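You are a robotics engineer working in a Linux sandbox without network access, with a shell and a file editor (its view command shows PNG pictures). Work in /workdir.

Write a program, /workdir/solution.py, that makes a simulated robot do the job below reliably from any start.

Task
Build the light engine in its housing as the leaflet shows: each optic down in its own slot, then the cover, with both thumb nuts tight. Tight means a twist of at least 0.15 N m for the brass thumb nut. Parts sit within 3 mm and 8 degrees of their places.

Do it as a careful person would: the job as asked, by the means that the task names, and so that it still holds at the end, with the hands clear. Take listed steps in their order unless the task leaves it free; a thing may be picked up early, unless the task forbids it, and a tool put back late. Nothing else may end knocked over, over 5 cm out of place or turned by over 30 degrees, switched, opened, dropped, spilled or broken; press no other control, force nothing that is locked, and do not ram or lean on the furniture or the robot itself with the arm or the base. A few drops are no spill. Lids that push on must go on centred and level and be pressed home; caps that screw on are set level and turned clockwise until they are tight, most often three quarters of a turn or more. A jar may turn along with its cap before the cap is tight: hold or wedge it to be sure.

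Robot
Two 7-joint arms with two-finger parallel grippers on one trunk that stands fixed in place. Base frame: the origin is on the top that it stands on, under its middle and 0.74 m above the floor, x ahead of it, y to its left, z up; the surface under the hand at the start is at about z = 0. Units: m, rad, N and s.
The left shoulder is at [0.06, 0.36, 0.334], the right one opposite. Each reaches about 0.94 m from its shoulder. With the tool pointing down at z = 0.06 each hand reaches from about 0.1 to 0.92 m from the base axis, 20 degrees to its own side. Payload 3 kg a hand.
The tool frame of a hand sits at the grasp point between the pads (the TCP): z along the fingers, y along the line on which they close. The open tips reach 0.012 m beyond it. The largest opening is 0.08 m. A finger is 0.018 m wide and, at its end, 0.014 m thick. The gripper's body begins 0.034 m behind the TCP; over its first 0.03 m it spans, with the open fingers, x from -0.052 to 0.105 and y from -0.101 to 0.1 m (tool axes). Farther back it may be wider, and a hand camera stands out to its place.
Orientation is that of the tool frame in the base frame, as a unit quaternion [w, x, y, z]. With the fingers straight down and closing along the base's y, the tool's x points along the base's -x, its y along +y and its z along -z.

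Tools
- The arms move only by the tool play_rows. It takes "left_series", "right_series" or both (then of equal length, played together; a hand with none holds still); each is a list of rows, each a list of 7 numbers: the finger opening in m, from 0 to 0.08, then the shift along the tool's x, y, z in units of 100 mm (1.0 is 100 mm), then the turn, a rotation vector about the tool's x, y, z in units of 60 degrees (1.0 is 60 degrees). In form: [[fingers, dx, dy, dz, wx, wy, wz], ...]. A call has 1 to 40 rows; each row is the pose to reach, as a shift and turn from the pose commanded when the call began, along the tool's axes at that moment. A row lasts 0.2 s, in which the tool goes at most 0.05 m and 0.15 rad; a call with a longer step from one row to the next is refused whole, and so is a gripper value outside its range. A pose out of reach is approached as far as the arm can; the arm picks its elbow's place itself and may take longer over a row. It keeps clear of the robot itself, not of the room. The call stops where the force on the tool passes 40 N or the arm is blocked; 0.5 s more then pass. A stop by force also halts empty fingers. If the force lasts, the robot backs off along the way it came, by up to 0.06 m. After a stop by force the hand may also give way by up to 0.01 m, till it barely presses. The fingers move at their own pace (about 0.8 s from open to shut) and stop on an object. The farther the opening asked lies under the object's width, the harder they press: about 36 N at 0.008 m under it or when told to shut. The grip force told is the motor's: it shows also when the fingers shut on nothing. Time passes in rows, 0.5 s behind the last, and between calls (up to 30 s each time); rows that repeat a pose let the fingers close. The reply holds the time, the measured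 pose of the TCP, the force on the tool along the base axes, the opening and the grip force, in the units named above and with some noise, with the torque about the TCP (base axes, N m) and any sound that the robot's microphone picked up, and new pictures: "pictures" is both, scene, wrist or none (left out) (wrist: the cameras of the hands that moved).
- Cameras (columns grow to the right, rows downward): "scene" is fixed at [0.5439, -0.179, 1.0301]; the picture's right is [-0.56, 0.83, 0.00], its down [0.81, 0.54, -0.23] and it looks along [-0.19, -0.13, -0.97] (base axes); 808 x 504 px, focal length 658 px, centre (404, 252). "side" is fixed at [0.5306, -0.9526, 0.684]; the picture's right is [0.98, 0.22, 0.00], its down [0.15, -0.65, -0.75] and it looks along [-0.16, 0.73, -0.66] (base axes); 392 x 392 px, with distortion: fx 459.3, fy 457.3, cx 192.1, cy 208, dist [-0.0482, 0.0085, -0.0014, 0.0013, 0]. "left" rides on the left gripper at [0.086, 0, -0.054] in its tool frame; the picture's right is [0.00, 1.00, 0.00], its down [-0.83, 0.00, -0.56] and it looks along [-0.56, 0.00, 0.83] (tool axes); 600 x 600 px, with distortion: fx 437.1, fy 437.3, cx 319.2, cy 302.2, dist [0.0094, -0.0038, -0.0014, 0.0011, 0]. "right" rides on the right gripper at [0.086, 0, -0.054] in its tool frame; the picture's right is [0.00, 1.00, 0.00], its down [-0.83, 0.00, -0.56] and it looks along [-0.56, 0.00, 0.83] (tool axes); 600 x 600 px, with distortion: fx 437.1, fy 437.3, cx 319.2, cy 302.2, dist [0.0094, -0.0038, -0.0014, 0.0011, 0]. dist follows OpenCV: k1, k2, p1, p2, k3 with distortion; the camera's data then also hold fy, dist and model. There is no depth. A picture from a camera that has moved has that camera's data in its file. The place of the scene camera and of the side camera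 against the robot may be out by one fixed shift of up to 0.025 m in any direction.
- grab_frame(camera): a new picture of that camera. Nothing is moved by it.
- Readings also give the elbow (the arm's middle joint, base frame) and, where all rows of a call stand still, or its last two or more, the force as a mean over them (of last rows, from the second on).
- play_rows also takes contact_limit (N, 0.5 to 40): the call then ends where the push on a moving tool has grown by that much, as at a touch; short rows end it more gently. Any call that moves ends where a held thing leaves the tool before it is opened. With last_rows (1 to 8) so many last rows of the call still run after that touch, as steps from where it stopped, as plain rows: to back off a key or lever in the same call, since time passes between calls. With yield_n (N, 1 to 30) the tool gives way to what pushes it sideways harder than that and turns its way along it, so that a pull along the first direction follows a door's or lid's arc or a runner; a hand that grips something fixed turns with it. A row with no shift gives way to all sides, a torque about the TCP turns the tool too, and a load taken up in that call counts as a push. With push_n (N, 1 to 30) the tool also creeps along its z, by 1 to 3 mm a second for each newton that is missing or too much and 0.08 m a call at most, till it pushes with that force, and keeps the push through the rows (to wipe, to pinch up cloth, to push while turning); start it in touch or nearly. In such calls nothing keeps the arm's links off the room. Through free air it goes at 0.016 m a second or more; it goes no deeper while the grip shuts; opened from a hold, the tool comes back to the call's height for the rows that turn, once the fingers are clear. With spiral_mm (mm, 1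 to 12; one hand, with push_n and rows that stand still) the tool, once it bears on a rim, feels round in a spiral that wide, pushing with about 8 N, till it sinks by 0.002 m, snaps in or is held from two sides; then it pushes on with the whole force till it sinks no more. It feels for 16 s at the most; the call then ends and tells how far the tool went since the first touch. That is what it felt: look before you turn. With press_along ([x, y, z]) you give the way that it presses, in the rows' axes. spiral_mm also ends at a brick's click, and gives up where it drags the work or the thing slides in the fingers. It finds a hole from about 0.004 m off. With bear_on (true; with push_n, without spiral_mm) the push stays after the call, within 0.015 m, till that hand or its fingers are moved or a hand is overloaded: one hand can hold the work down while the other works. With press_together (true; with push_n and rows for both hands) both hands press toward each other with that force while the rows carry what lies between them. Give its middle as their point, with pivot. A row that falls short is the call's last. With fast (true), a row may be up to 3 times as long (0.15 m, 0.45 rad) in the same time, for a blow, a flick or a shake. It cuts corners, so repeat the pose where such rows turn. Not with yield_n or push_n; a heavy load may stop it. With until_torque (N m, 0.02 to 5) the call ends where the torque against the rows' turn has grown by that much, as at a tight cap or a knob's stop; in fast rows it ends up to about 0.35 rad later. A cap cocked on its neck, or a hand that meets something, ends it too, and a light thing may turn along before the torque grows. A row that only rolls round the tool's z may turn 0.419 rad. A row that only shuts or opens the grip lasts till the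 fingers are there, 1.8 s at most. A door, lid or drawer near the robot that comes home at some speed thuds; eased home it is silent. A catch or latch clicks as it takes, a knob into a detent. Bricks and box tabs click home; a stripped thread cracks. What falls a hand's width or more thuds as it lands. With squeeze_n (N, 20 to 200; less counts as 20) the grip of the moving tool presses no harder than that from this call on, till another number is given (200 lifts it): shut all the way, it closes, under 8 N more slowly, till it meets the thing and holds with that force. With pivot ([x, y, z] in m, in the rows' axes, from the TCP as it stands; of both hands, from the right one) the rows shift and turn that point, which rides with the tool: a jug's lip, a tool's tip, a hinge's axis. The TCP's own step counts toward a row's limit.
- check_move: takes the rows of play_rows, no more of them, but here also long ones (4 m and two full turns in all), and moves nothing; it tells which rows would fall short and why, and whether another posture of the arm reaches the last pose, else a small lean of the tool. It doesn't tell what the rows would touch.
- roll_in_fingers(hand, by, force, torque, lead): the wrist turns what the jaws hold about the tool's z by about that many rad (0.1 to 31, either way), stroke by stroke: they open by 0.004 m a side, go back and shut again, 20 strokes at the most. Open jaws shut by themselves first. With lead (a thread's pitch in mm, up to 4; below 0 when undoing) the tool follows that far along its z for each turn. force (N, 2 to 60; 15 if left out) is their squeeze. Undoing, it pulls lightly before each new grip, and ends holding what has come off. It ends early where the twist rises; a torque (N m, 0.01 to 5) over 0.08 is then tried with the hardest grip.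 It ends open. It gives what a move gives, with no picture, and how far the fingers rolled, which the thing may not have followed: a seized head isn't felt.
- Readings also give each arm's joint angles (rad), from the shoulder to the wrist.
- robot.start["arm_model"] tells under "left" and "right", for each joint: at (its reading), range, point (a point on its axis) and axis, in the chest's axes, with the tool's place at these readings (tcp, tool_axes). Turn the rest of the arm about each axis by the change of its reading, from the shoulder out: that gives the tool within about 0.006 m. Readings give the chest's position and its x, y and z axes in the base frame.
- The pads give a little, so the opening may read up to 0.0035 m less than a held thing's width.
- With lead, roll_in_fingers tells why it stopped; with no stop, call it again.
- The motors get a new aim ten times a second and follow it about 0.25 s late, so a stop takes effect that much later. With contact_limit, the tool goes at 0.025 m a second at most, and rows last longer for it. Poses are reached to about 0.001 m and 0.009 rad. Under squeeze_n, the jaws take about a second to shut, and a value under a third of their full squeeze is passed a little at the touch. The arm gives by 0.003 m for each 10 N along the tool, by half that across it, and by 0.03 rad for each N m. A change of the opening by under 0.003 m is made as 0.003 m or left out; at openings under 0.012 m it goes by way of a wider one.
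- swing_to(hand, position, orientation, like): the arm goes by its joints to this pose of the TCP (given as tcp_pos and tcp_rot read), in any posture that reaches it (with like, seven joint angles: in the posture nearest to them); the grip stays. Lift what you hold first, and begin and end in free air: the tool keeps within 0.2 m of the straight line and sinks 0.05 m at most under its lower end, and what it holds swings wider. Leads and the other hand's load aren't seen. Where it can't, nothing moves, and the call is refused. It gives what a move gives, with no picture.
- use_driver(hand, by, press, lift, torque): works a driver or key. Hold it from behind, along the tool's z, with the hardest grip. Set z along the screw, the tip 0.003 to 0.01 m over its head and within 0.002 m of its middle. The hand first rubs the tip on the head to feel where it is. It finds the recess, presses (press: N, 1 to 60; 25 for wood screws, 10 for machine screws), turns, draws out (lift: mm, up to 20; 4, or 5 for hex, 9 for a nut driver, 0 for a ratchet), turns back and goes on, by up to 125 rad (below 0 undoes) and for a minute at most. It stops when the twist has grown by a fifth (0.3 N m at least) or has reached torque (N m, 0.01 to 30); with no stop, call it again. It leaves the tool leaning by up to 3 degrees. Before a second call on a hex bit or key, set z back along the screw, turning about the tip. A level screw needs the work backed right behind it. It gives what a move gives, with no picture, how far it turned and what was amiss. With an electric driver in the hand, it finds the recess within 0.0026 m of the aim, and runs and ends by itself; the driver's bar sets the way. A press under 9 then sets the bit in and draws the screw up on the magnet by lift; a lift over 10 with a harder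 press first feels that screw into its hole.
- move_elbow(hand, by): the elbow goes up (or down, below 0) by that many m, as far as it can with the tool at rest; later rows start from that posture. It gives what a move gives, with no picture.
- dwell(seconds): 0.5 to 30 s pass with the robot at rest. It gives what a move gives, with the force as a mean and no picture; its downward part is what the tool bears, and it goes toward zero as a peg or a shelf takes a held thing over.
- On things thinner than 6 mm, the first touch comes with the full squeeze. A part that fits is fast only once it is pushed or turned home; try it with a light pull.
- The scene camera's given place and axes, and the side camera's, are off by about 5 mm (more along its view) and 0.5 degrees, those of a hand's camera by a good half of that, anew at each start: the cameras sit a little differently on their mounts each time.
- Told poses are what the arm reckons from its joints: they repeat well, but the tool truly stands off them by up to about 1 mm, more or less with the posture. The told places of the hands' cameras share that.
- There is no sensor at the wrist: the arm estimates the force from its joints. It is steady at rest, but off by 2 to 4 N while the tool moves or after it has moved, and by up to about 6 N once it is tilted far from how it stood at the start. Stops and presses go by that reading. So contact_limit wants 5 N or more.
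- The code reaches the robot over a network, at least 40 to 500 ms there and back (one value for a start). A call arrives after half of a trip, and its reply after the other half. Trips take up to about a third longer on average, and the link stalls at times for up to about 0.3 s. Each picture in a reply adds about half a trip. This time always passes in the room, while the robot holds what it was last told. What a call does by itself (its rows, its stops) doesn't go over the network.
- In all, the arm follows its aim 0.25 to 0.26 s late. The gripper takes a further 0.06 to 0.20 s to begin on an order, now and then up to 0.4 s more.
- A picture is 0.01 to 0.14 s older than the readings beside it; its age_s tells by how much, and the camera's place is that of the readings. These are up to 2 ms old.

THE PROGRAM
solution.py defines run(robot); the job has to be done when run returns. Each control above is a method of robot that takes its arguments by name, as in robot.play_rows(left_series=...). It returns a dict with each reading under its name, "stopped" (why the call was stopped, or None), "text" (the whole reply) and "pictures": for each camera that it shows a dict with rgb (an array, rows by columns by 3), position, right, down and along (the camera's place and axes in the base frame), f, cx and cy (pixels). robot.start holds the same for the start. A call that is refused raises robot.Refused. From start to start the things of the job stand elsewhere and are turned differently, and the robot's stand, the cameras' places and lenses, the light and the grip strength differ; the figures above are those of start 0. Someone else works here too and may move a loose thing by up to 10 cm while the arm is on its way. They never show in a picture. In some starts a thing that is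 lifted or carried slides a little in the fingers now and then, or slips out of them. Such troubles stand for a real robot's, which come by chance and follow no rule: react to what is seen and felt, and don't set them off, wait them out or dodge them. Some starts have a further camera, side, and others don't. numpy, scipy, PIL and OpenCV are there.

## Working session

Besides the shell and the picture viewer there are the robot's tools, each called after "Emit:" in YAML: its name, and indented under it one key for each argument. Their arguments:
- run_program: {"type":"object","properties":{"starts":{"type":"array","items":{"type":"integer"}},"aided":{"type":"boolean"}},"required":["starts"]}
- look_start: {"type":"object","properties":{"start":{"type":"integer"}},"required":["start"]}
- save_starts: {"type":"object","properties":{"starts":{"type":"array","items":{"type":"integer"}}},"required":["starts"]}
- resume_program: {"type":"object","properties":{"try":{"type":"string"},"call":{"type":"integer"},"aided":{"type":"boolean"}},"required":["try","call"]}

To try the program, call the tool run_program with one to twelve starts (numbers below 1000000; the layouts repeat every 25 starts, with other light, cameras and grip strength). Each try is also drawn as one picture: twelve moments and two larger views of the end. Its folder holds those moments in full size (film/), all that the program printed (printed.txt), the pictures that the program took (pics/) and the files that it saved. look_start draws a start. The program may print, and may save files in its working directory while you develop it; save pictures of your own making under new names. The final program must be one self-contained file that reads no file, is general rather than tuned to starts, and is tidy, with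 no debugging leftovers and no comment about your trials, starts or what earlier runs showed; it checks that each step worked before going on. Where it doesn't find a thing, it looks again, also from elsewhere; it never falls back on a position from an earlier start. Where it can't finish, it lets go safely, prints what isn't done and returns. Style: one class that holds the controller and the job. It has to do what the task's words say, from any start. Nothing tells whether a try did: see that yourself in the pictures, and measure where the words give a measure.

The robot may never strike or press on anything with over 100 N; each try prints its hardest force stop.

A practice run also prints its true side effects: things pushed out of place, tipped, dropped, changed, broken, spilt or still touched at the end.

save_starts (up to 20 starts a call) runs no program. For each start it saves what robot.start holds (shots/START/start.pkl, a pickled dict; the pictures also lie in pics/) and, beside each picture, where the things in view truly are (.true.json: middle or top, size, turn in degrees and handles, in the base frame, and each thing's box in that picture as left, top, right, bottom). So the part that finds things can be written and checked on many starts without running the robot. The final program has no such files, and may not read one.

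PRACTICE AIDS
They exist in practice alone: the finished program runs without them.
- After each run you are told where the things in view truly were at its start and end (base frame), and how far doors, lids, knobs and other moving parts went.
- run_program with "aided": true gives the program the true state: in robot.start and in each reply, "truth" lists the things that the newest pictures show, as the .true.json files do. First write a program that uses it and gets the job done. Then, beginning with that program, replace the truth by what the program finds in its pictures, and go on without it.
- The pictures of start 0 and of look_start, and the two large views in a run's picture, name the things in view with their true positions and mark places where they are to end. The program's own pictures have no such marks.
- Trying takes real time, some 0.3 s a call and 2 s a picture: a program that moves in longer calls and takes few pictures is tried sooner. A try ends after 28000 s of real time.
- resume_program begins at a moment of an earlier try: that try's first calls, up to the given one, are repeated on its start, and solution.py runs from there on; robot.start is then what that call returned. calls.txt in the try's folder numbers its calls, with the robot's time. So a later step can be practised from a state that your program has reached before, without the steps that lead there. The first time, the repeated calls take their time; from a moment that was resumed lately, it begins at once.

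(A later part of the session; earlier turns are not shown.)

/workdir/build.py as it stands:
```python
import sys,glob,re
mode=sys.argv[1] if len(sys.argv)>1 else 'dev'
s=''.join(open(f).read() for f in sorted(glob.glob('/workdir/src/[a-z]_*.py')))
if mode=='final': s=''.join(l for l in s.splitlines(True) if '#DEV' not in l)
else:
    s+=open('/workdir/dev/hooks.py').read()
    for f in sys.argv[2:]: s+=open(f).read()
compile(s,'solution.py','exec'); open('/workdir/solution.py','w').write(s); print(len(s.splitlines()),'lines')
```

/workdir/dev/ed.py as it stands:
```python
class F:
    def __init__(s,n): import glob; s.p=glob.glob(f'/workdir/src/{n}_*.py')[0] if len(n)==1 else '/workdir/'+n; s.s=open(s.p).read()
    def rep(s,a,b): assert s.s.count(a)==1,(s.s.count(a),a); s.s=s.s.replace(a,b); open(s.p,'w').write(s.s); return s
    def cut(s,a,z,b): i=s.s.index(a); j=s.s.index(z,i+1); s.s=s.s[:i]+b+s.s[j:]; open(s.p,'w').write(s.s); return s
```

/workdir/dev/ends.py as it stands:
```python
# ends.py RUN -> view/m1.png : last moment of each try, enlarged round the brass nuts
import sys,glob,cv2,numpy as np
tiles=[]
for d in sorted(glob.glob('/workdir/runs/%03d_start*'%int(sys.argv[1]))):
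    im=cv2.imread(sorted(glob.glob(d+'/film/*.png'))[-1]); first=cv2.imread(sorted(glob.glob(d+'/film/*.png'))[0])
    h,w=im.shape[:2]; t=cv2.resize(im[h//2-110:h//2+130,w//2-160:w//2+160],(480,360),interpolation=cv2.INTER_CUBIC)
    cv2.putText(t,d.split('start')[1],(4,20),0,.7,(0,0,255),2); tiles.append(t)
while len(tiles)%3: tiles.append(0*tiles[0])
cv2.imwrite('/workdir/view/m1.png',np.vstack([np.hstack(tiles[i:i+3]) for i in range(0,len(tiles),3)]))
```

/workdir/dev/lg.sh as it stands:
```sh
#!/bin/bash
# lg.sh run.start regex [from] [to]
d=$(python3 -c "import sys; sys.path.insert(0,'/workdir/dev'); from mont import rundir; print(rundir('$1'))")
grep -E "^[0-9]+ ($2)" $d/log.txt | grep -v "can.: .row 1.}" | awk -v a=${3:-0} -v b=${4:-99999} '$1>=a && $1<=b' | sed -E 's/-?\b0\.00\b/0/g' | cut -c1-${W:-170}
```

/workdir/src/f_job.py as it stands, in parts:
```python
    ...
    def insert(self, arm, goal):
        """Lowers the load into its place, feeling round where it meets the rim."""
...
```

View /workdir/view/m1.png

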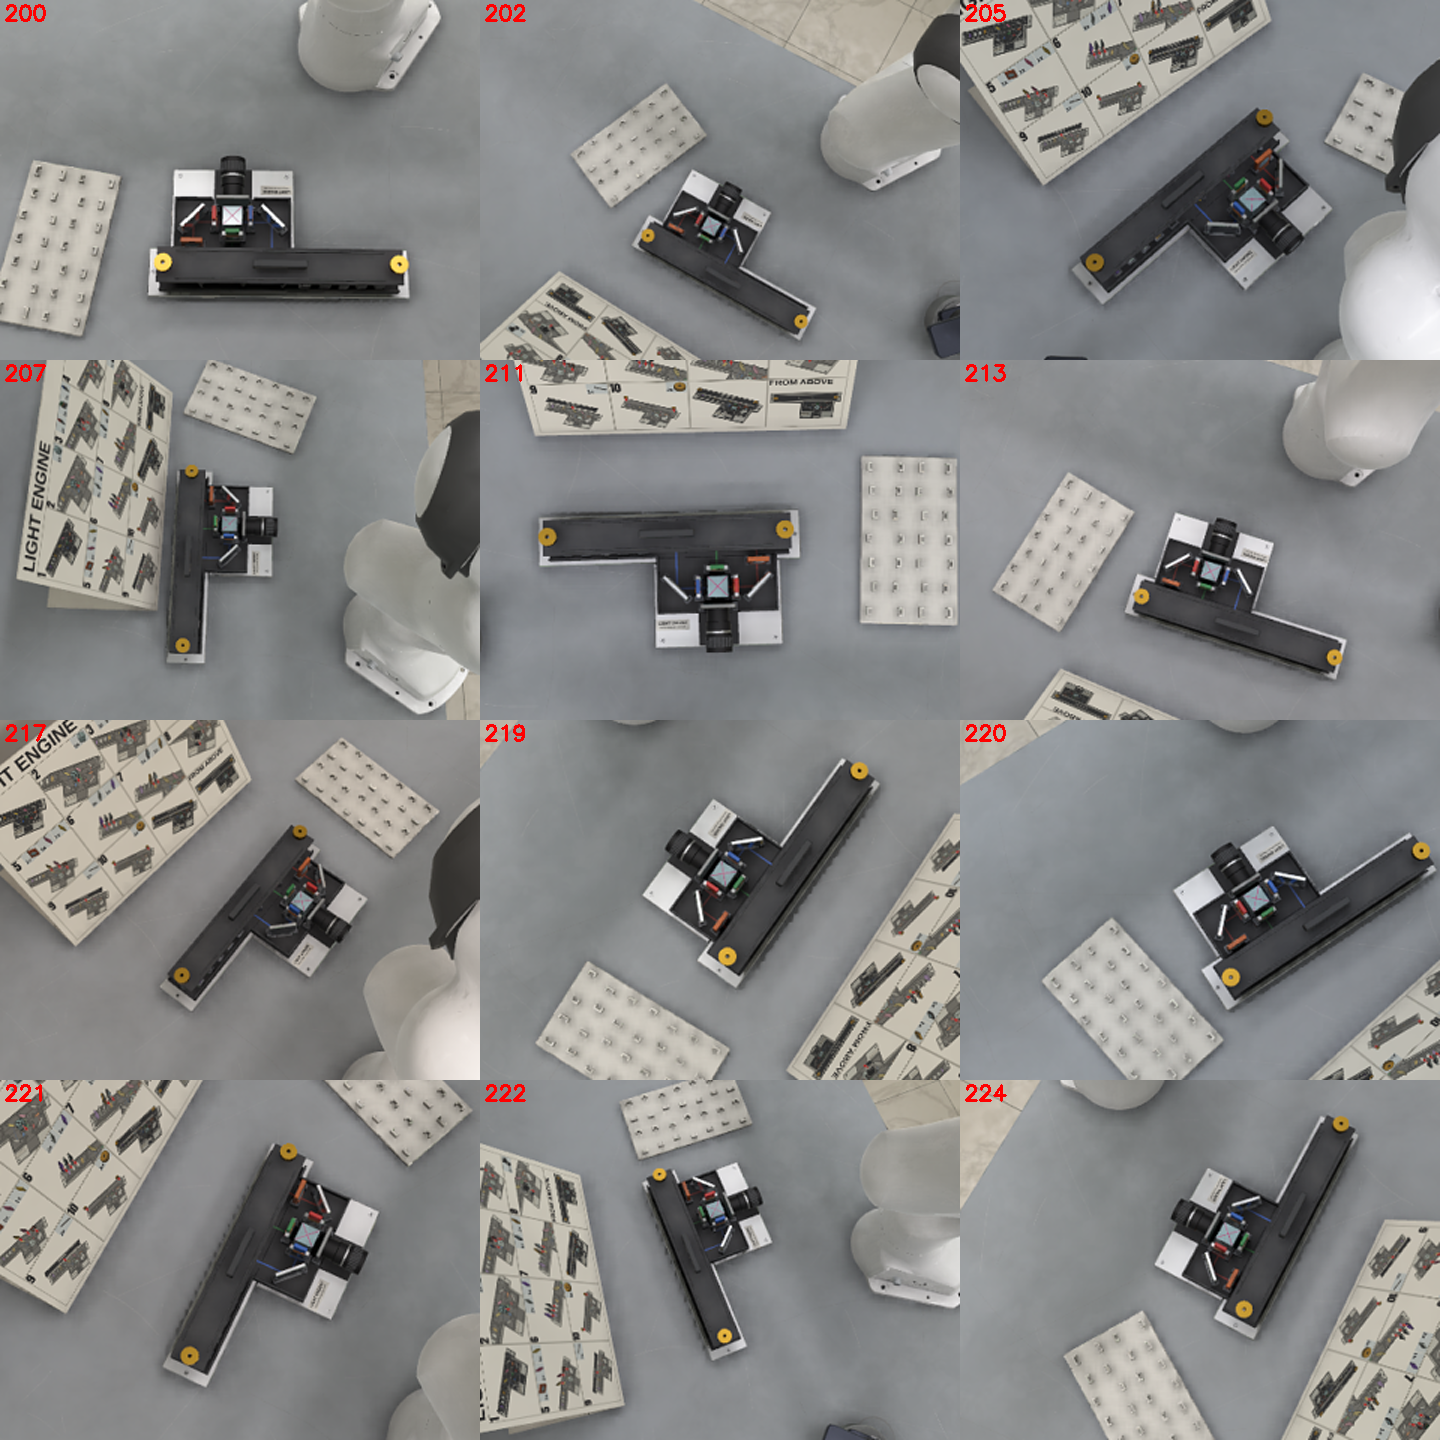

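```bash
cd /workdir; python3 - <<'E'
import sys; sys.path.insert(0,'dev')
from ed import F
F('f').rep('''                troubles.append(str(setback))
''','''                print(f"Setback: {setback}.")
                troubles.append(str(setback))
''')
E
python3 build.py dev
```

```text
2112 lines
```

Emit:
run_program:
  starts: [201,203,204,206,208,209,210,212,214,215,218,223]

```text
start 201: the program ran to its end; ended at 3983 s after 1756 calls; force stops 0; side effects: none; picture: runs/063_start201/film.png
truly, at the start (base frame, m): ultraviolet filter middle [0.179, 0.046, 0.027], turned -137.0 degrees; lens array middle [0.113, 0.116, 0.027], turned -137.0 degrees; lens array middle [0.087, 0.047, 0.027], turned -137.0 degrees; polarising converter middle [0.152, -0.023, 0.027], turned -137.0 degrees; condenser middle [0.021, 0.118, 0.027], turned -137.0 degrees; yellow colour splitter middle [0.065, 0.071, 0.027], turned -137.0 degrees; pink colour splitter middle [0.135, 0.092, 0.027], turned -137.0 degrees; fold mirror middle [0.07, 0.163, 0.027], turned -137.0 degrees; fold mirror middle [0.13, 0.001, 0.027], turned -137.0 degrees; fold mirror middle [0.2, 0.022, 0.027], turned -137.0 degrees; relay lens middle [0.157, 0.069, 0.027], turned -137.0 degrees; blue picture panel middle [0.109, 0.024, 0.034], turned -137.0 degrees; green picture panel middle [0.091, 0.139, 0.034], turned -137.0 degrees; red picture panel middle [0.043, 0.094, 0.034], turned -137.0 degrees; cross prism middle [0.141, 0.218, 0.017], turned -116.0 degrees; flanged objective middle [0.236, 0.38, 0.02], turned -133.0 degrees
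truly, at the end (base frame, m): ultraviolet filter middle [0.466, 0.286, 0.031], turned -45.0 degrees; lens array middle [0.449, 0.27, 0.031], turned -45.0 degrees; lens array middle [0.432, 0.252, 0.031], turned -45.0 degrees; polarising converter middle [0.415, 0.236, 0.031], turned -45.0 degrees; condenser middle [0.397, 0.217, 0.031], turned -45.0 degrees; yellow colour splitter middle [0.366, 0.186, 0.031], turned 0.0 degrees; pink colour splitter middle [0.329, 0.15, 0.031], turned 180.0 degrees; fold mirror middle [0.318, 0.235, 0.031], turned -180.0 degrees; fold mirror middle [0.291, 0.112, 0.031], turned -180.0 degrees; fold mirror middle [0.243, 0.16, 0.031], turned -90.0 degrees; relay lens middle [0.268, 0.136, 0.031], turned -135.0 degrees; blue picture panel middle [0.298, 0.215, 0.038], turned -45.0 degrees; green picture panel middle [0.298, 0.18, 0.038], turned -135.0 degrees; red picture panel middle [0.264, 0.181, 0.038], turned 135.0 degrees; cross prism middle [0.281, 0.198, 0.029], turned 135.0 degrees; flanged objective middle [0.243, 0.235, 0.032], turned -135.0 degrees
Setback: the prism is not where it was.
Setback: the prism slipped out of the fingers.
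Setback: the objective does not go into its place.
All optics sit in their slots, the cover is on and both thumb nuts are tight.

start 203: the program ran to its end; ended at 1764 s after 737 calls; force stops 0; side effects: none; picture: runs/063_start203/film.png
truly, at the start (base frame, m): ultraviolet filter middle [0.538, -0.34, 0.027], turned -40.0 degrees; lens array middle [0.476, -0.414, 0.027], turned -40.0 degrees; lens array middle [0.547, -0.432, 0.027], turned -40.0 degrees; polarising converter middle [0.609, -0.359, 0.027], turned -40.0 degrees; condenser middle [0.485, -0.505, 0.027], turned -40.0 degrees; yellow colour splitter middle [0.526, -0.456, 0.027], turned -40.0 degrees; pink colour splitter middle [0.496, -0.389, 0.027], turned -40.0 degrees; fold mirror middle [0.435, -0.463, 0.027], turned -40.0 degrees; fold mirror middle [0.588, -0.383, 0.027], turned -40.0 degrees; fold mirror middle [0.558, -0.316, 0.027], turned -40.0 degrees; relay lens middle [0.517, -0.365, 0.027], turned -40.0 degrees; blue picture panel middle [0.568, -0.407, 0.034], turned -40.0 degrees; green picture panel middle [0.455, -0.438, 0.034], turned -40.0 degrees; red picture panel middle [0.506, -0.481, 0.034], turned -40.0 degrees; cross prism middle [0.095, 0.11, 0.017], turned -124.0 degrees; flanged objective middle [0.179, -0.2, 0.02], turned -36.0 degrees
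truly, at the end (base frame, m): ultraviolet filter middle [0.28, -0.1, 0.031], turned 45.0 degrees; lens array middle [0.296, -0.117, 0.031], turned 45.0 degrees; lens array middle [0.314, -0.134, 0.031], turned 45.0 degrees; polarising converter middle [0.33, -0.151, 0.031], turned 45.0 degrees; condenser middle [0.349, -0.169, 0.031], turned 45.0 degrees; yellow colour splitter middle [0.379, -0.2, 0.031], turned -90.0 degrees; pink colour splitter middle [0.416, -0.237, 0.031], turned -90.0 degrees; fold mirror middle [0.331, -0.247, 0.031], turned -90.0 degrees; fold mirror middle [0.454, -0.275, 0.031], turned -90.0 degrees; fold mirror middle [0.405, -0.323, 0.031], turned 0.0 degrees; relay lens middle [0.43, -0.299, 0.031], turned -45.0 degrees; blue picture panel middle [0.351, -0.268, 0.038], turned 45.0 degrees; green picture panel middle [0.385, -0.268, 0.038], turned -45.0 degrees; red picture panel middle [0.386, -0.302, 0.038], turned 45.0 degrees; cross prism middle [0.368, -0.285, 0.029], turned 135.0 degrees; flanged objective middle [0.331, -0.323, 0.032], turned -45.0 degrees
All optics sit in their slots, the cover is on and both thumb nuts are tight.

start 204: the program ran to its end; ended at 2739 s after 1113 calls; force stops 0; side effects: none; picture: runs/063_start204/film.png
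truly, at the start (base frame, m): ultraviolet filter middle [0.62, -0.369, 0.027], turned -78.0 degrees; lens array middle [0.526, -0.389, 0.027], turned -78.0 degrees; lens array middle [0.571, -0.447, 0.027], turned -78.0 degrees; polarising converter middle [0.665, -0.428, 0.027], turned -78.0 degrees; condenser middle [0.477, -0.466, 0.027], turned -78.0 degrees; yellow colour splitter middle [0.539, -0.453, 0.027], turned -78.0 degrees; pink colour splitter middle [0.557, -0.382, 0.027], turned -78.0 degrees; fold mirror middle [0.463, -0.402, 0.027], turned -78.0 degrees; fold mirror middle [0.633, -0.434, 0.027], turned -78.0 degrees; fold mirror middle [0.651, -0.363, 0.027], turned -78.0 degrees; relay lens middle [0.589, -0.376, 0.027], turned -78.0 degrees; blue picture panel middle [0.602, -0.441, 0.034], turned -78.0 degrees; green picture panel middle [0.495, -0.395, 0.034], turned -78.0 degrees; red picture panel middle [0.508, -0.46, 0.034], turned -78.0 degrees; cross prism middle [0.163, -0.225, 0.017], turned 178.0 degrees; flanged objective middle [0.256, -0.406, 0.02], turned -94.0 degrees
truly, at the end (base frame, m): 
Setback: the relay lens slipped out of the fingers.
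Setback: the pink splitter slipped out of the fingers.
Setback: the pink splitter slipped out of the fingers.
solution.py:1668: UserWarning: Gimbal lock detected. Setting third angle to zero since it is not possible to uniquely determine all angles.
  yield self.plan(takes, [pose @ inv(rest) @ end for pose in poses if serves(pose)])
Setback: the lens array slipped out of the fingers.
Setback: the cover is not where it was.
All optics sit in their slots, the cover is on and both thumb nuts are tight.

start 206: the program ran to its end; ended at 1747 s after 744 calls; force stops 0; side effects: none; picture: runs/063_start206/film.png
truly, at the start (base frame, m): ultraviolet filter middle [0.555, -0.405, 0.027], turned -40.0 degrees; lens array middle [0.493, -0.478, 0.027], turned -40.0 degrees; lens array middle [0.564, -0.496, 0.027], turned -40.0 degrees; polarising converter middle [0.626, -0.423, 0.027], turned -40.0 degrees; condenser middle [0.502, -0.569, 0.027], turned -40.0 degrees; yellow colour splitter middle [0.543, -0.521, 0.027], turned -40.0 degrees; pink colour splitter middle [0.513, -0.454, 0.027], turned -40.0 degrees; fold mirror middle [0.452, -0.527, 0.027], turned -40.0 degrees; fold mirror middle [0.605, -0.447, 0.027], turned -40.0 degrees; fold mirror middle [0.575, -0.38, 0.027], turned -40.0 degrees; relay lens middle [0.534, -0.429, 0.027], turned -40.0 degrees; blue picture panel middle [0.585, -0.472, 0.034], turned -40.0 degrees; green picture panel middle [0.472, -0.502, 0.034], turned -40.0 degrees; red picture panel middle [0.523, -0.545, 0.034], turned -40.0 degrees; cross prism middle [0.411, -0.114, 0.017], turned -153.0 degrees; flanged objective middle [0.345, -0.046, 0.02], turned 106.0 degrees
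truly, at the end (base frame, m): ultraviolet filter middle [0.28, -0.1, 0.031], turned 45.0 degrees; lens array middle [0.296, -0.117, 0.031], turned 45.0 degrees; lens array middle [0.313, -0.134, 0.031], turned 45.0 degrees; polarising converter middle [0.33, -0.15, 0.031], turned 45.0 degrees; condenser middle [0.349, -0.169, 0.031], turned 45.0 degrees; yellow colour splitter middle [0.379, -0.2, 0.031], turned 90.0 degrees; pink colour splitter middle [0.417, -0.237, 0.031], turned -90.0 degrees; fold mirror middle [0.331, -0.247, 0.031], turned 90.0 degrees; fold mirror middle [0.454, -0.275, 0.031], turned -90.0 degrees; fold mirror middle [0.406, -0.323, 0.031], turned 0.0 degrees; relay lens middle [0.43, -0.299, 0.031], turned -45.0 degrees; blue picture panel middle [0.351, -0.268, 0.038], turned 45.0 degrees; green picture panel middle [0.385, -0.268, 0.038], turned -45.0 degrees; red picture panel middle [0.385, -0.302, 0.038], turned 45.0 degrees; cross prism middle [0.369, -0.285, 0.029], turned 135.0 degrees; flanged objective middle [0.331, -0.322, 0.032], turned -45.0 degrees
All optics sit in their slots, the cover is on and both thumb nuts are tight.

start 208: the program ran to its end; ended at 2196 s after 913 calls; force stops 0; side effects: none; picture: runs/063_start208/film.png
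truly, at the start (base frame, m): ultraviolet filter middle [0.49, -0.413, 0.027], turned -18.0 degrees; lens array middle [0.461, -0.504, 0.027], turned -18.0 degrees; lens array middle [0.534, -0.494, 0.027], turned -18.0 degrees; polarising converter middle [0.563, -0.402, 0.027], turned -18.0 degrees; condenser middle [0.505, -0.585, 0.027], turned -18.0 degrees; yellow colour splitter middle [0.524, -0.524, 0.027], turned -18.0 degrees; pink colour splitter middle [0.471, -0.474, 0.027], turned -18.0 degrees; fold mirror middle [0.442, -0.565, 0.027], turned -18.0 degrees; fold mirror middle [0.553, -0.433, 0.027], turned -18.0 degrees; fold mirror middle [0.5, -0.382, 0.027], turned -18.0 degrees; relay lens middle [0.481, -0.443, 0.027], turned -18.0 degrees; blue picture panel middle [0.543, -0.463, 0.034], turned -18.0 degrees; green picture panel middle [0.451, -0.535, 0.034], turned -18.0 degrees; red picture panel middle [0.514, -0.555, 0.034], turned -18.0 degrees; cross prism middle [0.224, -0.37, 0.017], turned -132.0 degrees; flanged objective middle [0.204, -0.148, 0.02], turned 62.0 degrees
truly, at the end (base frame, m): ultraviolet filter middle [0.279, -0.1, 0.031], turned 45.0 degrees; lens array middle [0.296, -0.117, 0.031], turned 45.0 degrees; lens array middle [0.314, -0.134, 0.031], turned 45.0 degrees; polarising converter middle [0.331, -0.151, 0.031], turned 45.0 degrees; condenser middle [0.349, -0.169, 0.031], turned 45.0 degrees; yellow colour splitter middle [0.379, -0.2, 0.031], turned 90.0 degrees; pink colour splitter middle [0.417, -0.237, 0.031], turned 90.0 degrees; fold mirror middle [0.331, -0.247, 0.031], turned 90.0 degrees; fold mirror middle [0.454, -0.274, 0.031], turned 90.0 degrees; fold mirror middle [0.406, -0.322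, 0.031], turned 0.0 degrees; relay lens middle [0.43, -0.299, 0.031], turned -45.0 degrees; blue picture panel middle [0.352, -0.268, 0.038], turned 45.0 degrees; green picture panel middle [0.385, -0.268, 0.038], turned -45.0 degrees; red picture panel middle [0.385, -0.302, 0.038], turned 45.0 degrees; cross prism middle [0.369, -0.285, 0.029], turned -135.0 degrees; flanged objective middle [0.331, -0.323, 0.032], turned -45.0 degrees
All optics sit in their slots, the cover is on and both thumb nuts are tight.

start 209: the program ran to its end; ended at 2012 s after 831 calls; force stops 0; side effects: none; picture: runs/063_start209/film.png
truly, at the start (base frame, m): ultraviolet filter middle [0.55, -0.403, 0.027], turned -66.0 degrees; lens array middle [0.462, -0.443, 0.027], turned -66.0 degrees; lens array middle [0.519, -0.49, 0.027], turned -66.0 degrees; polarising converter middle [0.606, -0.45, 0.027], turned -66.0 degrees; condenser middle [0.431, -0.529, 0.027], turned -66.0 degrees; yellow colour splitter middle [0.49, -0.503, 0.027], turned -66.0 degrees; pink colour splitter middle [0.491, -0.429, 0.027], turned -66.0 degrees; fold mirror middle [0.404, -0.469, 0.027], turned -66.0 degrees; fold mirror middle [0.577, -0.463, 0.027], turned -66.0 degrees; fold mirror middle [0.579, -0.39, 0.027], turned -66.0 degrees; relay lens middle [0.52, -0.416, 0.027], turned -66.0 degrees; blue picture panel middle [0.548, -0.476, 0.034], turned -66.0 degrees; green picture panel middle [0.433, -0.456, 0.034], turned -66.0 degrees; red picture panel middle [0.46, -0.516, 0.034], turned -66.0 degrees; cross prism middle [0.115, -0.201, 0.017], turned 54.0 degrees; flanged objective middle [0.04, -0.133, 0.02], turned 26.0 degrees
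truly, at the end (base frame, m): ultraviolet filter middle [0.279, -0.1, 0.031], turned 45.0 degrees; lens array middle [0.296, -0.117, 0.031], turned 45.0 degrees; lens array middle [0.313, -0.133, 0.031], turned 45.0 degrees; polarising converter middle [0.331, -0.151, 0.031], turned 45.0 degrees; condenser middle [0.349, -0.169, 0.031], turned 45.0 degrees; yellow colour splitter middle [0.379, -0.2, 0.031], turned -90.0 degrees; pink colour splitter middle [0.417, -0.237, 0.031], turned -90.0 degrees; fold mirror middle [0.331, -0.247, 0.031], turned -90.0 degrees; fold mirror middle [0.454, -0.275, 0.031], turned -90.0 degrees; fold mirror middle [0.406, -0.323, 0.031], turned 0.0 degrees; relay lens middle [0.43, -0.299, 0.031], turned -45.0 degrees; blue picture panel middle [0.352, -0.268, 0.038], turned -135.0 degrees; green picture panel middle [0.386, -0.268, 0.038], turned -45.0 degrees; red picture panel middle [0.386, -0.302, 0.038], turned 45.0 degrees; cross prism middle [0.368, -0.285, 0.029], turned 45.0 degrees; flanged objective middle [0.331, -0.322, 0.032], turned -45.0 degrees
All optics sit in their slots, the cover is on and both thumb nuts are tight.

start 210: the program ran to its end; ended at 1405 s after 647 calls; force stops 1, the hardest at 48 N; side effects: none; picture: runs/063_start210/film.png
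truly, at the start (base frame, m): ultraviolet filter middle [0.493, -0.424, 0.027], turned -30.0 degrees; lens array middle [0.445, -0.507, 0.027], turned -30.0 degrees; lens array middle [0.518, -0.512, 0.027], turned -30.0 degrees; polarising converter middle [0.566, -0.43, 0.027], turned -30.0 degrees; condenser middle [0.469, -0.595, 0.027], turned -30.0 degrees; yellow colour splitter middle [0.502, -0.54, 0.027], turned -30.0 degrees; pink colour splitter middle [0.461, -0.479, 0.027], turned -30.0 degrees; fold mirror middle [0.412, -0.562, 0.027], turned -30.0 degrees; fold mirror middle [0.55, -0.457, 0.027], turned -30.0 degrees; fold mirror middle [0.509, -0.396, 0.027], turned -30.0 degrees; relay lens middle [0.477, -0.452, 0.027], turned -30.0 degrees; blue picture panel middle [0.534, -0.485, 0.034], turned -30.0 degrees; green picture panel middle [0.429, -0.534, 0.034], turned -30.0 degrees; red picture panel middle [0.485, -0.568, 0.034], turned -30.0 degrees; cross prism middle [0.476, -0.157, 0.017], turned -77.0 degrees; flanged objective middle [0.329, -0.444, 0.02], turned 22.0 degrees
truly, at the end (base frame, m): ultraviolet filter middle [0.28, -0.1, 0.031], turned 45.0 degrees; lens array middle [0.296, -0.117, 0.031], turned 45.0 degrees; lens array middle [0.314, -0.134, 0.031], turned 45.0 degrees; polarising converter middle [0.33, -0.151, 0.031], turned 45.0 degrees; condenser middle [0.349, -0.169, 0.031], turned 45.0 degrees; yellow colour splitter middle [0.379, -0.2, 0.031], turned 90.0 degrees; pink colour splitter middle [0.417, -0.237, 0.031], turned 90.0 degrees; fold mirror middle [0.331, -0.247, 0.031], turned 90.0 degrees; fold mirror middle [0.454, -0.275, 0.031], turned -90.0 degrees; fold mirror middle [0.406, -0.323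, 0.031], turned 0.0 degrees; relay lens middle [0.43, -0.298, 0.031], turned -45.0 degrees; blue picture panel middle [0.351, -0.268, 0.038], turned 45.0 degrees; green picture panel middle [0.385, -0.269, 0.038], turned -45.0 degrees; red picture panel middle [0.386, -0.302, 0.038], turned 45.0 degrees; cross prism middle [0.369, -0.285, 0.029], turned -45.0 degrees; flanged objective middle [0.331, -0.322, 0.032], turned -45.0 degrees
All optics sit in their slots, the cover is on and both thumb nuts are tight.

start 212: the program ran to its end; ended at 2109 s after 858 calls; force stops 1, the hardest at 40 N; side effects: none; picture: runs/063_start212/film.png
truly, at the start (base frame, m): ultraviolet filter middle [0.592, -0.405, 0.027], turned -62.0 degrees; lens array middle [0.506, -0.45, 0.027], turned -62.0 degrees; lens array middle [0.565, -0.494, 0.027], turned -62.0 degrees; polarising converter middle [0.65, -0.449, 0.027], turned -62.0 degrees; condenser middle [0.48, -0.538, 0.027], turned -62.0 degrees; yellow colour splitter middle [0.537, -0.508, 0.027], turned -62.0 degrees; pink colour splitter middle [0.535, -0.435, 0.027], turned -62.0 degrees; fold mirror middle [0.45, -0.479, 0.027], turned -62.0 degrees; fold mirror middle [0.622, -0.464, 0.027], turned -62.0 degrees; fold mirror middle [0.62, -0.391, 0.027], turned -62.0 degrees; relay lens middle [0.563, -0.42, 0.027], turned -62.0 degrees; blue picture panel middle [0.594, -0.479, 0.034], turned -62.0 degrees; green picture panel middle [0.478, -0.465, 0.034], turned -62.0 degrees; red picture panel middle [0.508, -0.523, 0.034], turned -62.0 degrees; cross prism middle [0.063, -0.209, 0.017], turned -22.0 degrees; flanged objective middle [0.285, -0.497, 0.02], turned 124.0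 degrees
truly, at the end (base frame, m): ultraviolet filter middle [0.28, -0.1, 0.031], turned 45.0 degrees; lens array middle [0.296, -0.117, 0.031], turned 45.0 degrees; lens array middle [0.314, -0.134, 0.031], turned 45.0 degrees; polarising converter middle [0.331, -0.151, 0.031], turned 45.0 degrees; condenser middle [0.349, -0.169, 0.031], turned 45.0 degrees; yellow colour splitter middle [0.379, -0.2, 0.031], turned -90.0 degrees; pink colour splitter middle [0.417, -0.237, 0.031], turned -90.0 degrees; fold mirror middle [0.331, -0.248, 0.031], turned -90.0 degrees; fold mirror middle [0.454, -0.275, 0.031], turned -90.0 degrees; fold mirror middle [0.406, -0.323, 0.031], turned 0.0 degrees; relay lens middle [0.43, -0.298, 0.031], turned -45.0 degrees; blue picture panel middle [0.352, -0.268, 0.038], turned -135.0 degrees; green picture panel middle [0.385, -0.268, 0.038], turned -45.0 degrees; red picture panel middle [0.386, -0.302, 0.038], turned 45.0 degrees; cross prism middle [0.368, -0.285, 0.029], turned -45.0 degrees; flanged objective middle [0.331, -0.323, 0.032], turned -45.0 degrees
Setback: the prism slipped out of the fingers.
Setback: the cover slipped out of the fingers.
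All optics sit in their slots, the cover is on and both thumb nuts are tight.

start 214: the program ran to its end; ended at 2324 s after 859 calls; force stops 0; side effects: none; picture: runs/063_start214/film.png
truly, at the start (base frame, m): ultraviolet filter middle [0.582, -0.378, 0.027], turned -78.0 degrees; lens array middle [0.488, -0.397, 0.027], turned -78.0 degrees; lens array middle [0.533, -0.455, 0.027], turned -78.0 degrees; polarising converter middle [0.627, -0.436, 0.027], turned -78.0 degrees; condenser middle [0.439, -0.475, 0.027], turned -78.0 degrees; yellow colour splitter middle [0.501, -0.462, 0.027], turned -78.0 degrees; pink colour splitter middle [0.519, -0.391, 0.027], turned -78.0 degrees; fold mirror middle [0.425, -0.411, 0.027], turned -78.0 degrees; fold mirror middle [0.595, -0.442, 0.027], turned -78.0 degrees; fold mirror middle [0.613, -0.371, 0.027], turned -78.0 degrees; relay lens middle [0.55, -0.384, 0.027], turned -78.0 degrees; blue picture panel middle [0.564, -0.449, 0.034], turned -78.0 degrees; green picture panel middle [0.456, -0.404, 0.034], turned -78.0 degrees; red picture panel middle [0.47, -0.468, 0.034], turned -78.0 degrees; cross prism middle [0.229, -0.416, 0.017], turned 65.0 degrees; flanged objective middle [0.161, -0.246, 0.02], turned -81.0 degrees
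truly, at the end (base frame, m): ultraviolet filter middle [0.244, -0.064, 0.031], turned 45.0 degrees; lens array middle [0.261, -0.082, 0.031], turned 45.0 degrees; lens array middle [0.278, -0.098, 0.031], turned 45.0 degrees; polarising converter middle [0.295, -0.115, 0.031], turned 45.0 degrees; condenser middle [0.313, -0.134, 0.031], turned 45.0 degrees; yellow colour splitter middle [0.343, -0.164, 0.031], turned -90.0 degrees; pink colour splitter middle [0.381, -0.202, 0.031], turned -90.0 degrees; fold mirror middle [0.296, -0.212, 0.031], turned -90.0 degrees; fold mirror middle [0.418, -0.239, 0.031], turned -90.0 degrees; fold mirror middle [0.37, -0.287, 0.031], turned 0.0 degrees; relay lens middle [0.395, -0.263, 0.031], turned -45.0 degrees; blue picture panel middle [0.316, -0.233, 0.038], turned -135.0 degrees; green picture panel middle [0.35, -0.233, 0.038], turned -45.0 degrees; red picture panel middle [0.35, -0.266, 0.038], turned -135.0 degrees; cross prism middle [0.333, -0.25, 0.029], turned 45.0 degrees; flanged objective middle [0.296, -0.287, 0.032], turned -45.0 degrees
All optics sit in their slots, the cover is on and both thumb nuts are tight.

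start 215: the program ran to its end; ended at 2025 s after 817 calls; force stops 0; side effects: none; picture: runs/063_start215/film.png
truly, at the start (base frame, m): ultraviolet filter middle [0.606, -0.372, 0.027], turned -54.0 degrees; lens array middle [0.528, -0.428, 0.027], turned -54.0 degrees; lens array middle [0.593, -0.463, 0.027], turned -54.0 degrees; polarising converter middle [0.671, -0.407, 0.027], turned -54.0 degrees; condenser middle [0.515, -0.519, 0.027], turned -54.0 degrees; yellow colour splitter middle [0.567, -0.481, 0.027], turned -54.0 degrees; pink colour splitter middle [0.554, -0.409, 0.027], turned -54.0 degrees; fold mirror middle [0.476, -0.465, 0.027], turned -54.0 degrees; fold mirror middle [0.645, -0.425, 0.027], turned -54.0 degrees; fold mirror middle [0.632, -0.353, 0.027], turned -54.0 degrees; relay lens middle [0.58, -0.39, 0.027], turned -54.0 degrees; blue picture panel middle [0.619, -0.444, 0.034], turned -54.0 degrees; green picture panel middle [0.502, -0.446, 0.034], turned -54.0 degrees; red picture panel middle [0.541, -0.5, 0.034], turned -54.0 degrees; cross prism middle [0.091, -0.202, 0.017], turned 147.0 degrees; flanged objective middle [0.241, -0.185, 0.02], turned 23.0 degrees
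truly, at the end (base frame, m): ultraviolet filter middle [0.28, -0.1, 0.031], turned 45.0 degrees; lens array middle [0.297, -0.117, 0.031], turned 45.0 degrees; lens array middle [0.313, -0.134, 0.031], turned 45.0 degrees; polarising converter middle [0.331, -0.151, 0.031], turned 45.0 degrees; condenser middle [0.349, -0.169, 0.031], turned 45.0 degrees; yellow colour splitter middle [0.379, -0.2, 0.031], turned -90.0 degrees; pink colour splitter middle [0.417, -0.237, 0.031], turned -90.0 degrees; fold mirror middle [0.331, -0.247, 0.031], turned -90.0 degrees; fold mirror middle [0.454, -0.275, 0.031], turned -90.0 degrees; fold mirror middle [0.406, -0.323, 0.031], turned 0.0 degrees; relay lens middle [0.43, -0.299, 0.031], turned -45.0 degrees; blue picture panel middle [0.352, -0.268, 0.038], turned -135.0 degrees; green picture panel middle [0.385, -0.268, 0.038], turned -44.0 degrees; red picture panel middle [0.385, -0.302, 0.038], turned 45.0 degrees; cross prism middle [0.369, -0.285, 0.029], turned -135.0 degrees; flanged objective middle [0.331, -0.323, 0.032], turned -45.0 degrees
Setback: the prism does not go into its place.
All optics sit in their slots, the cover is on and both thumb nuts are tight.

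start 218: the program ran to its end; ended at 2146 s after 838 calls; force stops 0; side effects: none; picture: runs/063_start218/film.png
truly, at the start (base frame, m): ultraviolet filter middle [0.526, -0.409, 0.027], turned -14.0 degrees; lens array middle [0.503, -0.502, 0.027], turned -14.0 degrees; lens array middle [0.575, -0.487, 0.027], turned -14.0 degrees; polarising converter middle [0.598, -0.394, 0.027], turned -14.0 degrees; condenser middle [0.551, -0.58, 0.027], turned -14.0 degrees; yellow colour splitter middle [0.567, -0.518, 0.027], turned -14.0 degrees; pink colour splitter middle [0.511, -0.471, 0.027], turned -14.0 degrees; fold mirror middle [0.487, -0.564, 0.027], turned -14.0 degrees; fold mirror middle [0.59, -0.425, 0.027], turned -14.0 degrees; fold mirror middle [0.534, -0.378, 0.027], turned -14.0 degrees; relay lens middle [0.518, -0.44, 0.027], turned -14.0 degrees; blue picture panel middle [0.582, -0.456, 0.034], turned -14.0 degrees; green picture panel middle [0.495, -0.533, 0.034], turned -14.0 degrees; red picture panel middle [0.559, -0.549, 0.034], turned -14.0 degrees; cross prism middle [0.372, -0.431, 0.017], turned 2.0 degrees; flanged objective middle [0.2, -0.383, 0.02], turned -11.0 degrees
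truly, at the end (base frame, m): ultraviolet filter middle [0.279, -0.1, 0.031], turned 45.0 degrees; lens array middle [0.296, -0.117, 0.031], turned 45.0 degrees; lens array middle [0.313, -0.134, 0.031], turned 45.0 degrees; polarising converter middle [0.331, -0.151, 0.031], turned 45.0 degrees; condenser middle [0.349, -0.169, 0.031], turned 45.0 degrees; yellow colour splitter middle [0.379, -0.2, 0.031], turned 90.0 degrees; pink colour splitter middle [0.416, -0.237, 0.031], turned 90.0 degrees; fold mirror middle [0.331, -0.247, 0.031], turned 90.0 degrees; fold mirror middle [0.454, -0.275, 0.031], turned 90.0 degrees; fold mirror middle [0.405, -0.322, 0.031], turned 0.0 degrees; relay lens middle [0.43, -0.298, 0.031], turned -45.0 degrees; blue picture panel middle [0.351, -0.268, 0.038], turned 45.0 degrees; green picture panel middle [0.385, -0.268, 0.038], turned -45.0 degrees; red picture panel middle [0.386, -0.302, 0.038], turned 45.0 degrees; cross prism middle [0.368, -0.285, 0.029], turned 45.0 degrees; flanged objective middle [0.331, -0.322, 0.032], turned -45.0 degrees
Setback: the prism is not where it was.
Setback: the nut is not where it was.
All optics sit in their slots, the cover is on and both thumb nuts are tight.

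start 223: the program ran to its end; ended at 1886 s after 882 calls; force stops 0; side effects: none; picture: runs/063_start223/film.png
truly, at the start (base frame, m): ultraviolet filter middle [0.554, -0.34, 0.027], turned -48.0 degrees; lens array middle [0.482, -0.404, 0.027], turned -48.0 degrees; lens array middle [0.55, -0.431, 0.027], turned -48.0 degrees; polarising converter middle [0.622, -0.367, 0.027], turned -48.0 degrees; condenser middle [0.479, -0.496, 0.027], turned -48.0 degrees; yellow colour splitter middle [0.527, -0.453, 0.027], turned -48.0 degrees; pink colour splitter middle [0.506, -0.382, 0.027], turned -48.0 degrees; fold mirror middle [0.435, -0.446, 0.027], turned -48.0 degrees; fold mirror middle [0.598, -0.389, 0.027], turned -48.0 degrees; fold mirror middle [0.578, -0.318, 0.027], turned -48.0 degrees; relay lens middle [0.53, -0.361, 0.027], turned -48.0 degrees; blue picture panel middle [0.574, -0.41, 0.034], turned -48.0 degrees; green picture panel middle [0.459, -0.425, 0.034], turned -48.0 degrees; red picture panel middle [0.503, -0.474, 0.034], turned -48.0 degrees; cross prism middle [0.196, -0.225, 0.017], turned -143.0 degrees; flanged objective middle [0.422, -0.134, 0.02], turned 29.0 degrees
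truly, at the end (base frame, m): ultraviolet filter middle [0.279, -0.1, 0.031], turned 45.0 degrees; lens array middle [0.296, -0.116, 0.031], turned 45.0 degrees; lens array middle [0.313, -0.133, 0.031], turned 45.0 degrees; polarising converter middle [0.33, -0.151, 0.031], turned 45.0 degrees; condenser middle [0.349, -0.169, 0.031], turned 45.0 degrees; yellow colour splitter middle [0.379, -0.2, 0.031], turned -90.0 degrees; pink colour splitter middle [0.416, -0.237, 0.031], turned -90.0 degrees; fold mirror middle [0.331, -0.248, 0.031], turned -90.0 degrees; fold mirror middle [0.454, -0.274, 0.031], turned -90.0 degrees; fold mirror middle [0.406, -0.323, 0.031], turned 0.0 degrees; relay lens middle [0.43, -0.299, 0.031], turned -45.0 degrees; blue picture panel middle [0.352, -0.268, 0.038], turned 45.0 degrees; green picture panel middle [0.385, -0.268, 0.038], turned -45.0 degrees; red picture panel middle [0.385, -0.302, 0.038], turned 45.0 degrees; cross prism middle [0.368, -0.285, 0.029], turned -135.0 degrees; flanged objective middle [0.331, -0.323, 0.032], turned -45.0 degrees
Setback: the cover slipped out of the fingers.
All optics sit in their slots, the cover is on and both thumb nuts are tight.
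```

```bash
cd /workdir; python3 dev/ends.py 63; echo 210; W=120 dev/lg.sh 63.210 " nut 0|roll|STEP nut|passed|STOP stopped" 480 700 | grep -v "roll 2.4\|roll 2.3" | cut -c1-150; echo 215; n=$(grep SETBACK runs/063_start215/log.txt | cut -d' ' -f1); W=130 dev/lg.sh 63.215 "option|locate|gripped|housing|lowered|SETBACK|found" 55 $((n+40))
```

```text
210
509 STEP nut
530 roll 0.99 1  []
541 roll 0.72 1  ['stops so far: 1, the hardest at 48 N']
571 roll 0.37 2  ['stops so far: 1, the hardest at 48 N']
574 roll 1.05 2  ['stops so far: 1, the hardest at 48 N']
578 STEP nut
600 roll 0.99 1  ['stops so far: 1, the hardest at 48 N']
636 roll 1.87 3  ['stops so far: 1, the hardest at 48 N']
641 roll 1.34 4  ['stops so far: 1, the hardest at 48 N']
215
65 option left prism 80.36 [0 0 26.00 | 180.00 15.00 0] 26 [-87, 563, 26, 17, -7, -13] [-64, 715, 38, -26, -14, -5]
113 option left prism 41.24 [0 0 26.00 | 180.00 15.00 0] 26 [-87, 563, 26, 17, -7, -13] [-64, 715, 38, -26, -14, -5]
121 locate prism 0.92 250 [91.38 -200.56 0 | 0 0 57.08] [1.11 1.50 0 | 0 0 -8.57]
127 gripped 26.10 [-2.30 1.20 -0.50] [0.22 -0.21 0.15 | -0.09 0.03 0.09]
133 housing 0.96 702 [0.18 0.26 -0.62 | 0.11 -0.08 -0.02]
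134 lowered 21.90 [-5.54 0.18 -21.19 | -0.06 -0.32 0.05] [-0.40 -0.30 1.00] [0.78, 0.885, 0.363, 1.557]
136 lowered 21.50 [-4.76 0.18 -20.99 | 0.15 -0.23 0.02] [-0.70 2.50 1.90] [0.778, 0.887, 0.365, 1.555]
138 lowered 21.70 [-5.35 -0.24 -21.04 | 0.22 0.18 -0.09] [1.30 1.50 1.80] [0.782, 0.887, 0.363, 1.552]
140 lowered 22.00 [-5.64 2.04 -21.27 | -0.73 0.15 0.18] [1.60 -3.60 0.50] [0.778, 0.878, 0.365, 1.574]
142 lowered 21.50 [-5.17 -0.10 -20.88 | 0.31 0.23 -0.21] [1.00 2.00 -0.80] [0.777, 0.888, 0.368, 1.55]
144 lowered 21.50 [-5.23 -0.03 -20.86 | 0.46 0.17 -0.23] [1.50 0.60 -1.10] [0.775, 0.89, 0.37, 1.548]
146 lowered 21.40 [-5.41 -0.52 -20.71 | -0.01 0.20 0.09] [3.90 1.80 1.00] [0.773, 0.887, 0.374, 1.559]
148 lowered 21.10 [-5.34 -0.38 -20.42 | -0.06 -0.32 0.05] [0.50 0.80 1.30] [0.763, 0.89, 0.384, 1.56]
156 lowered 19.80 [-5.72 -0.84 -18.97 | -0.28 -0.19 -0.15] [1.40 0.20 -3.80] [1.131, 0.831, -0.223, 1.71]
157 lowered 19.70 [-4.80 1.16 -19.11 | 0.02 -0.14 0.17] [0.40 0 0.20] [1.121, 0.826, -0.215, 1.721]
159 SETBACK the prism does not go into its place
192 found prism slant 0 [30.35 150.92 17.05]   
194 option left prism 27.81 [0 0 26.00 | 180.00 0 180.00] 26 [-52, 710, 26, -23, 0, 0] [-64, 715, 38, -26, 0, 0]
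198 locate prism 0.83 246 [496.62 -199.37 0 | 0 0 -120.15] [-0.18 -0.20 0 | 0 0 0.08]
```

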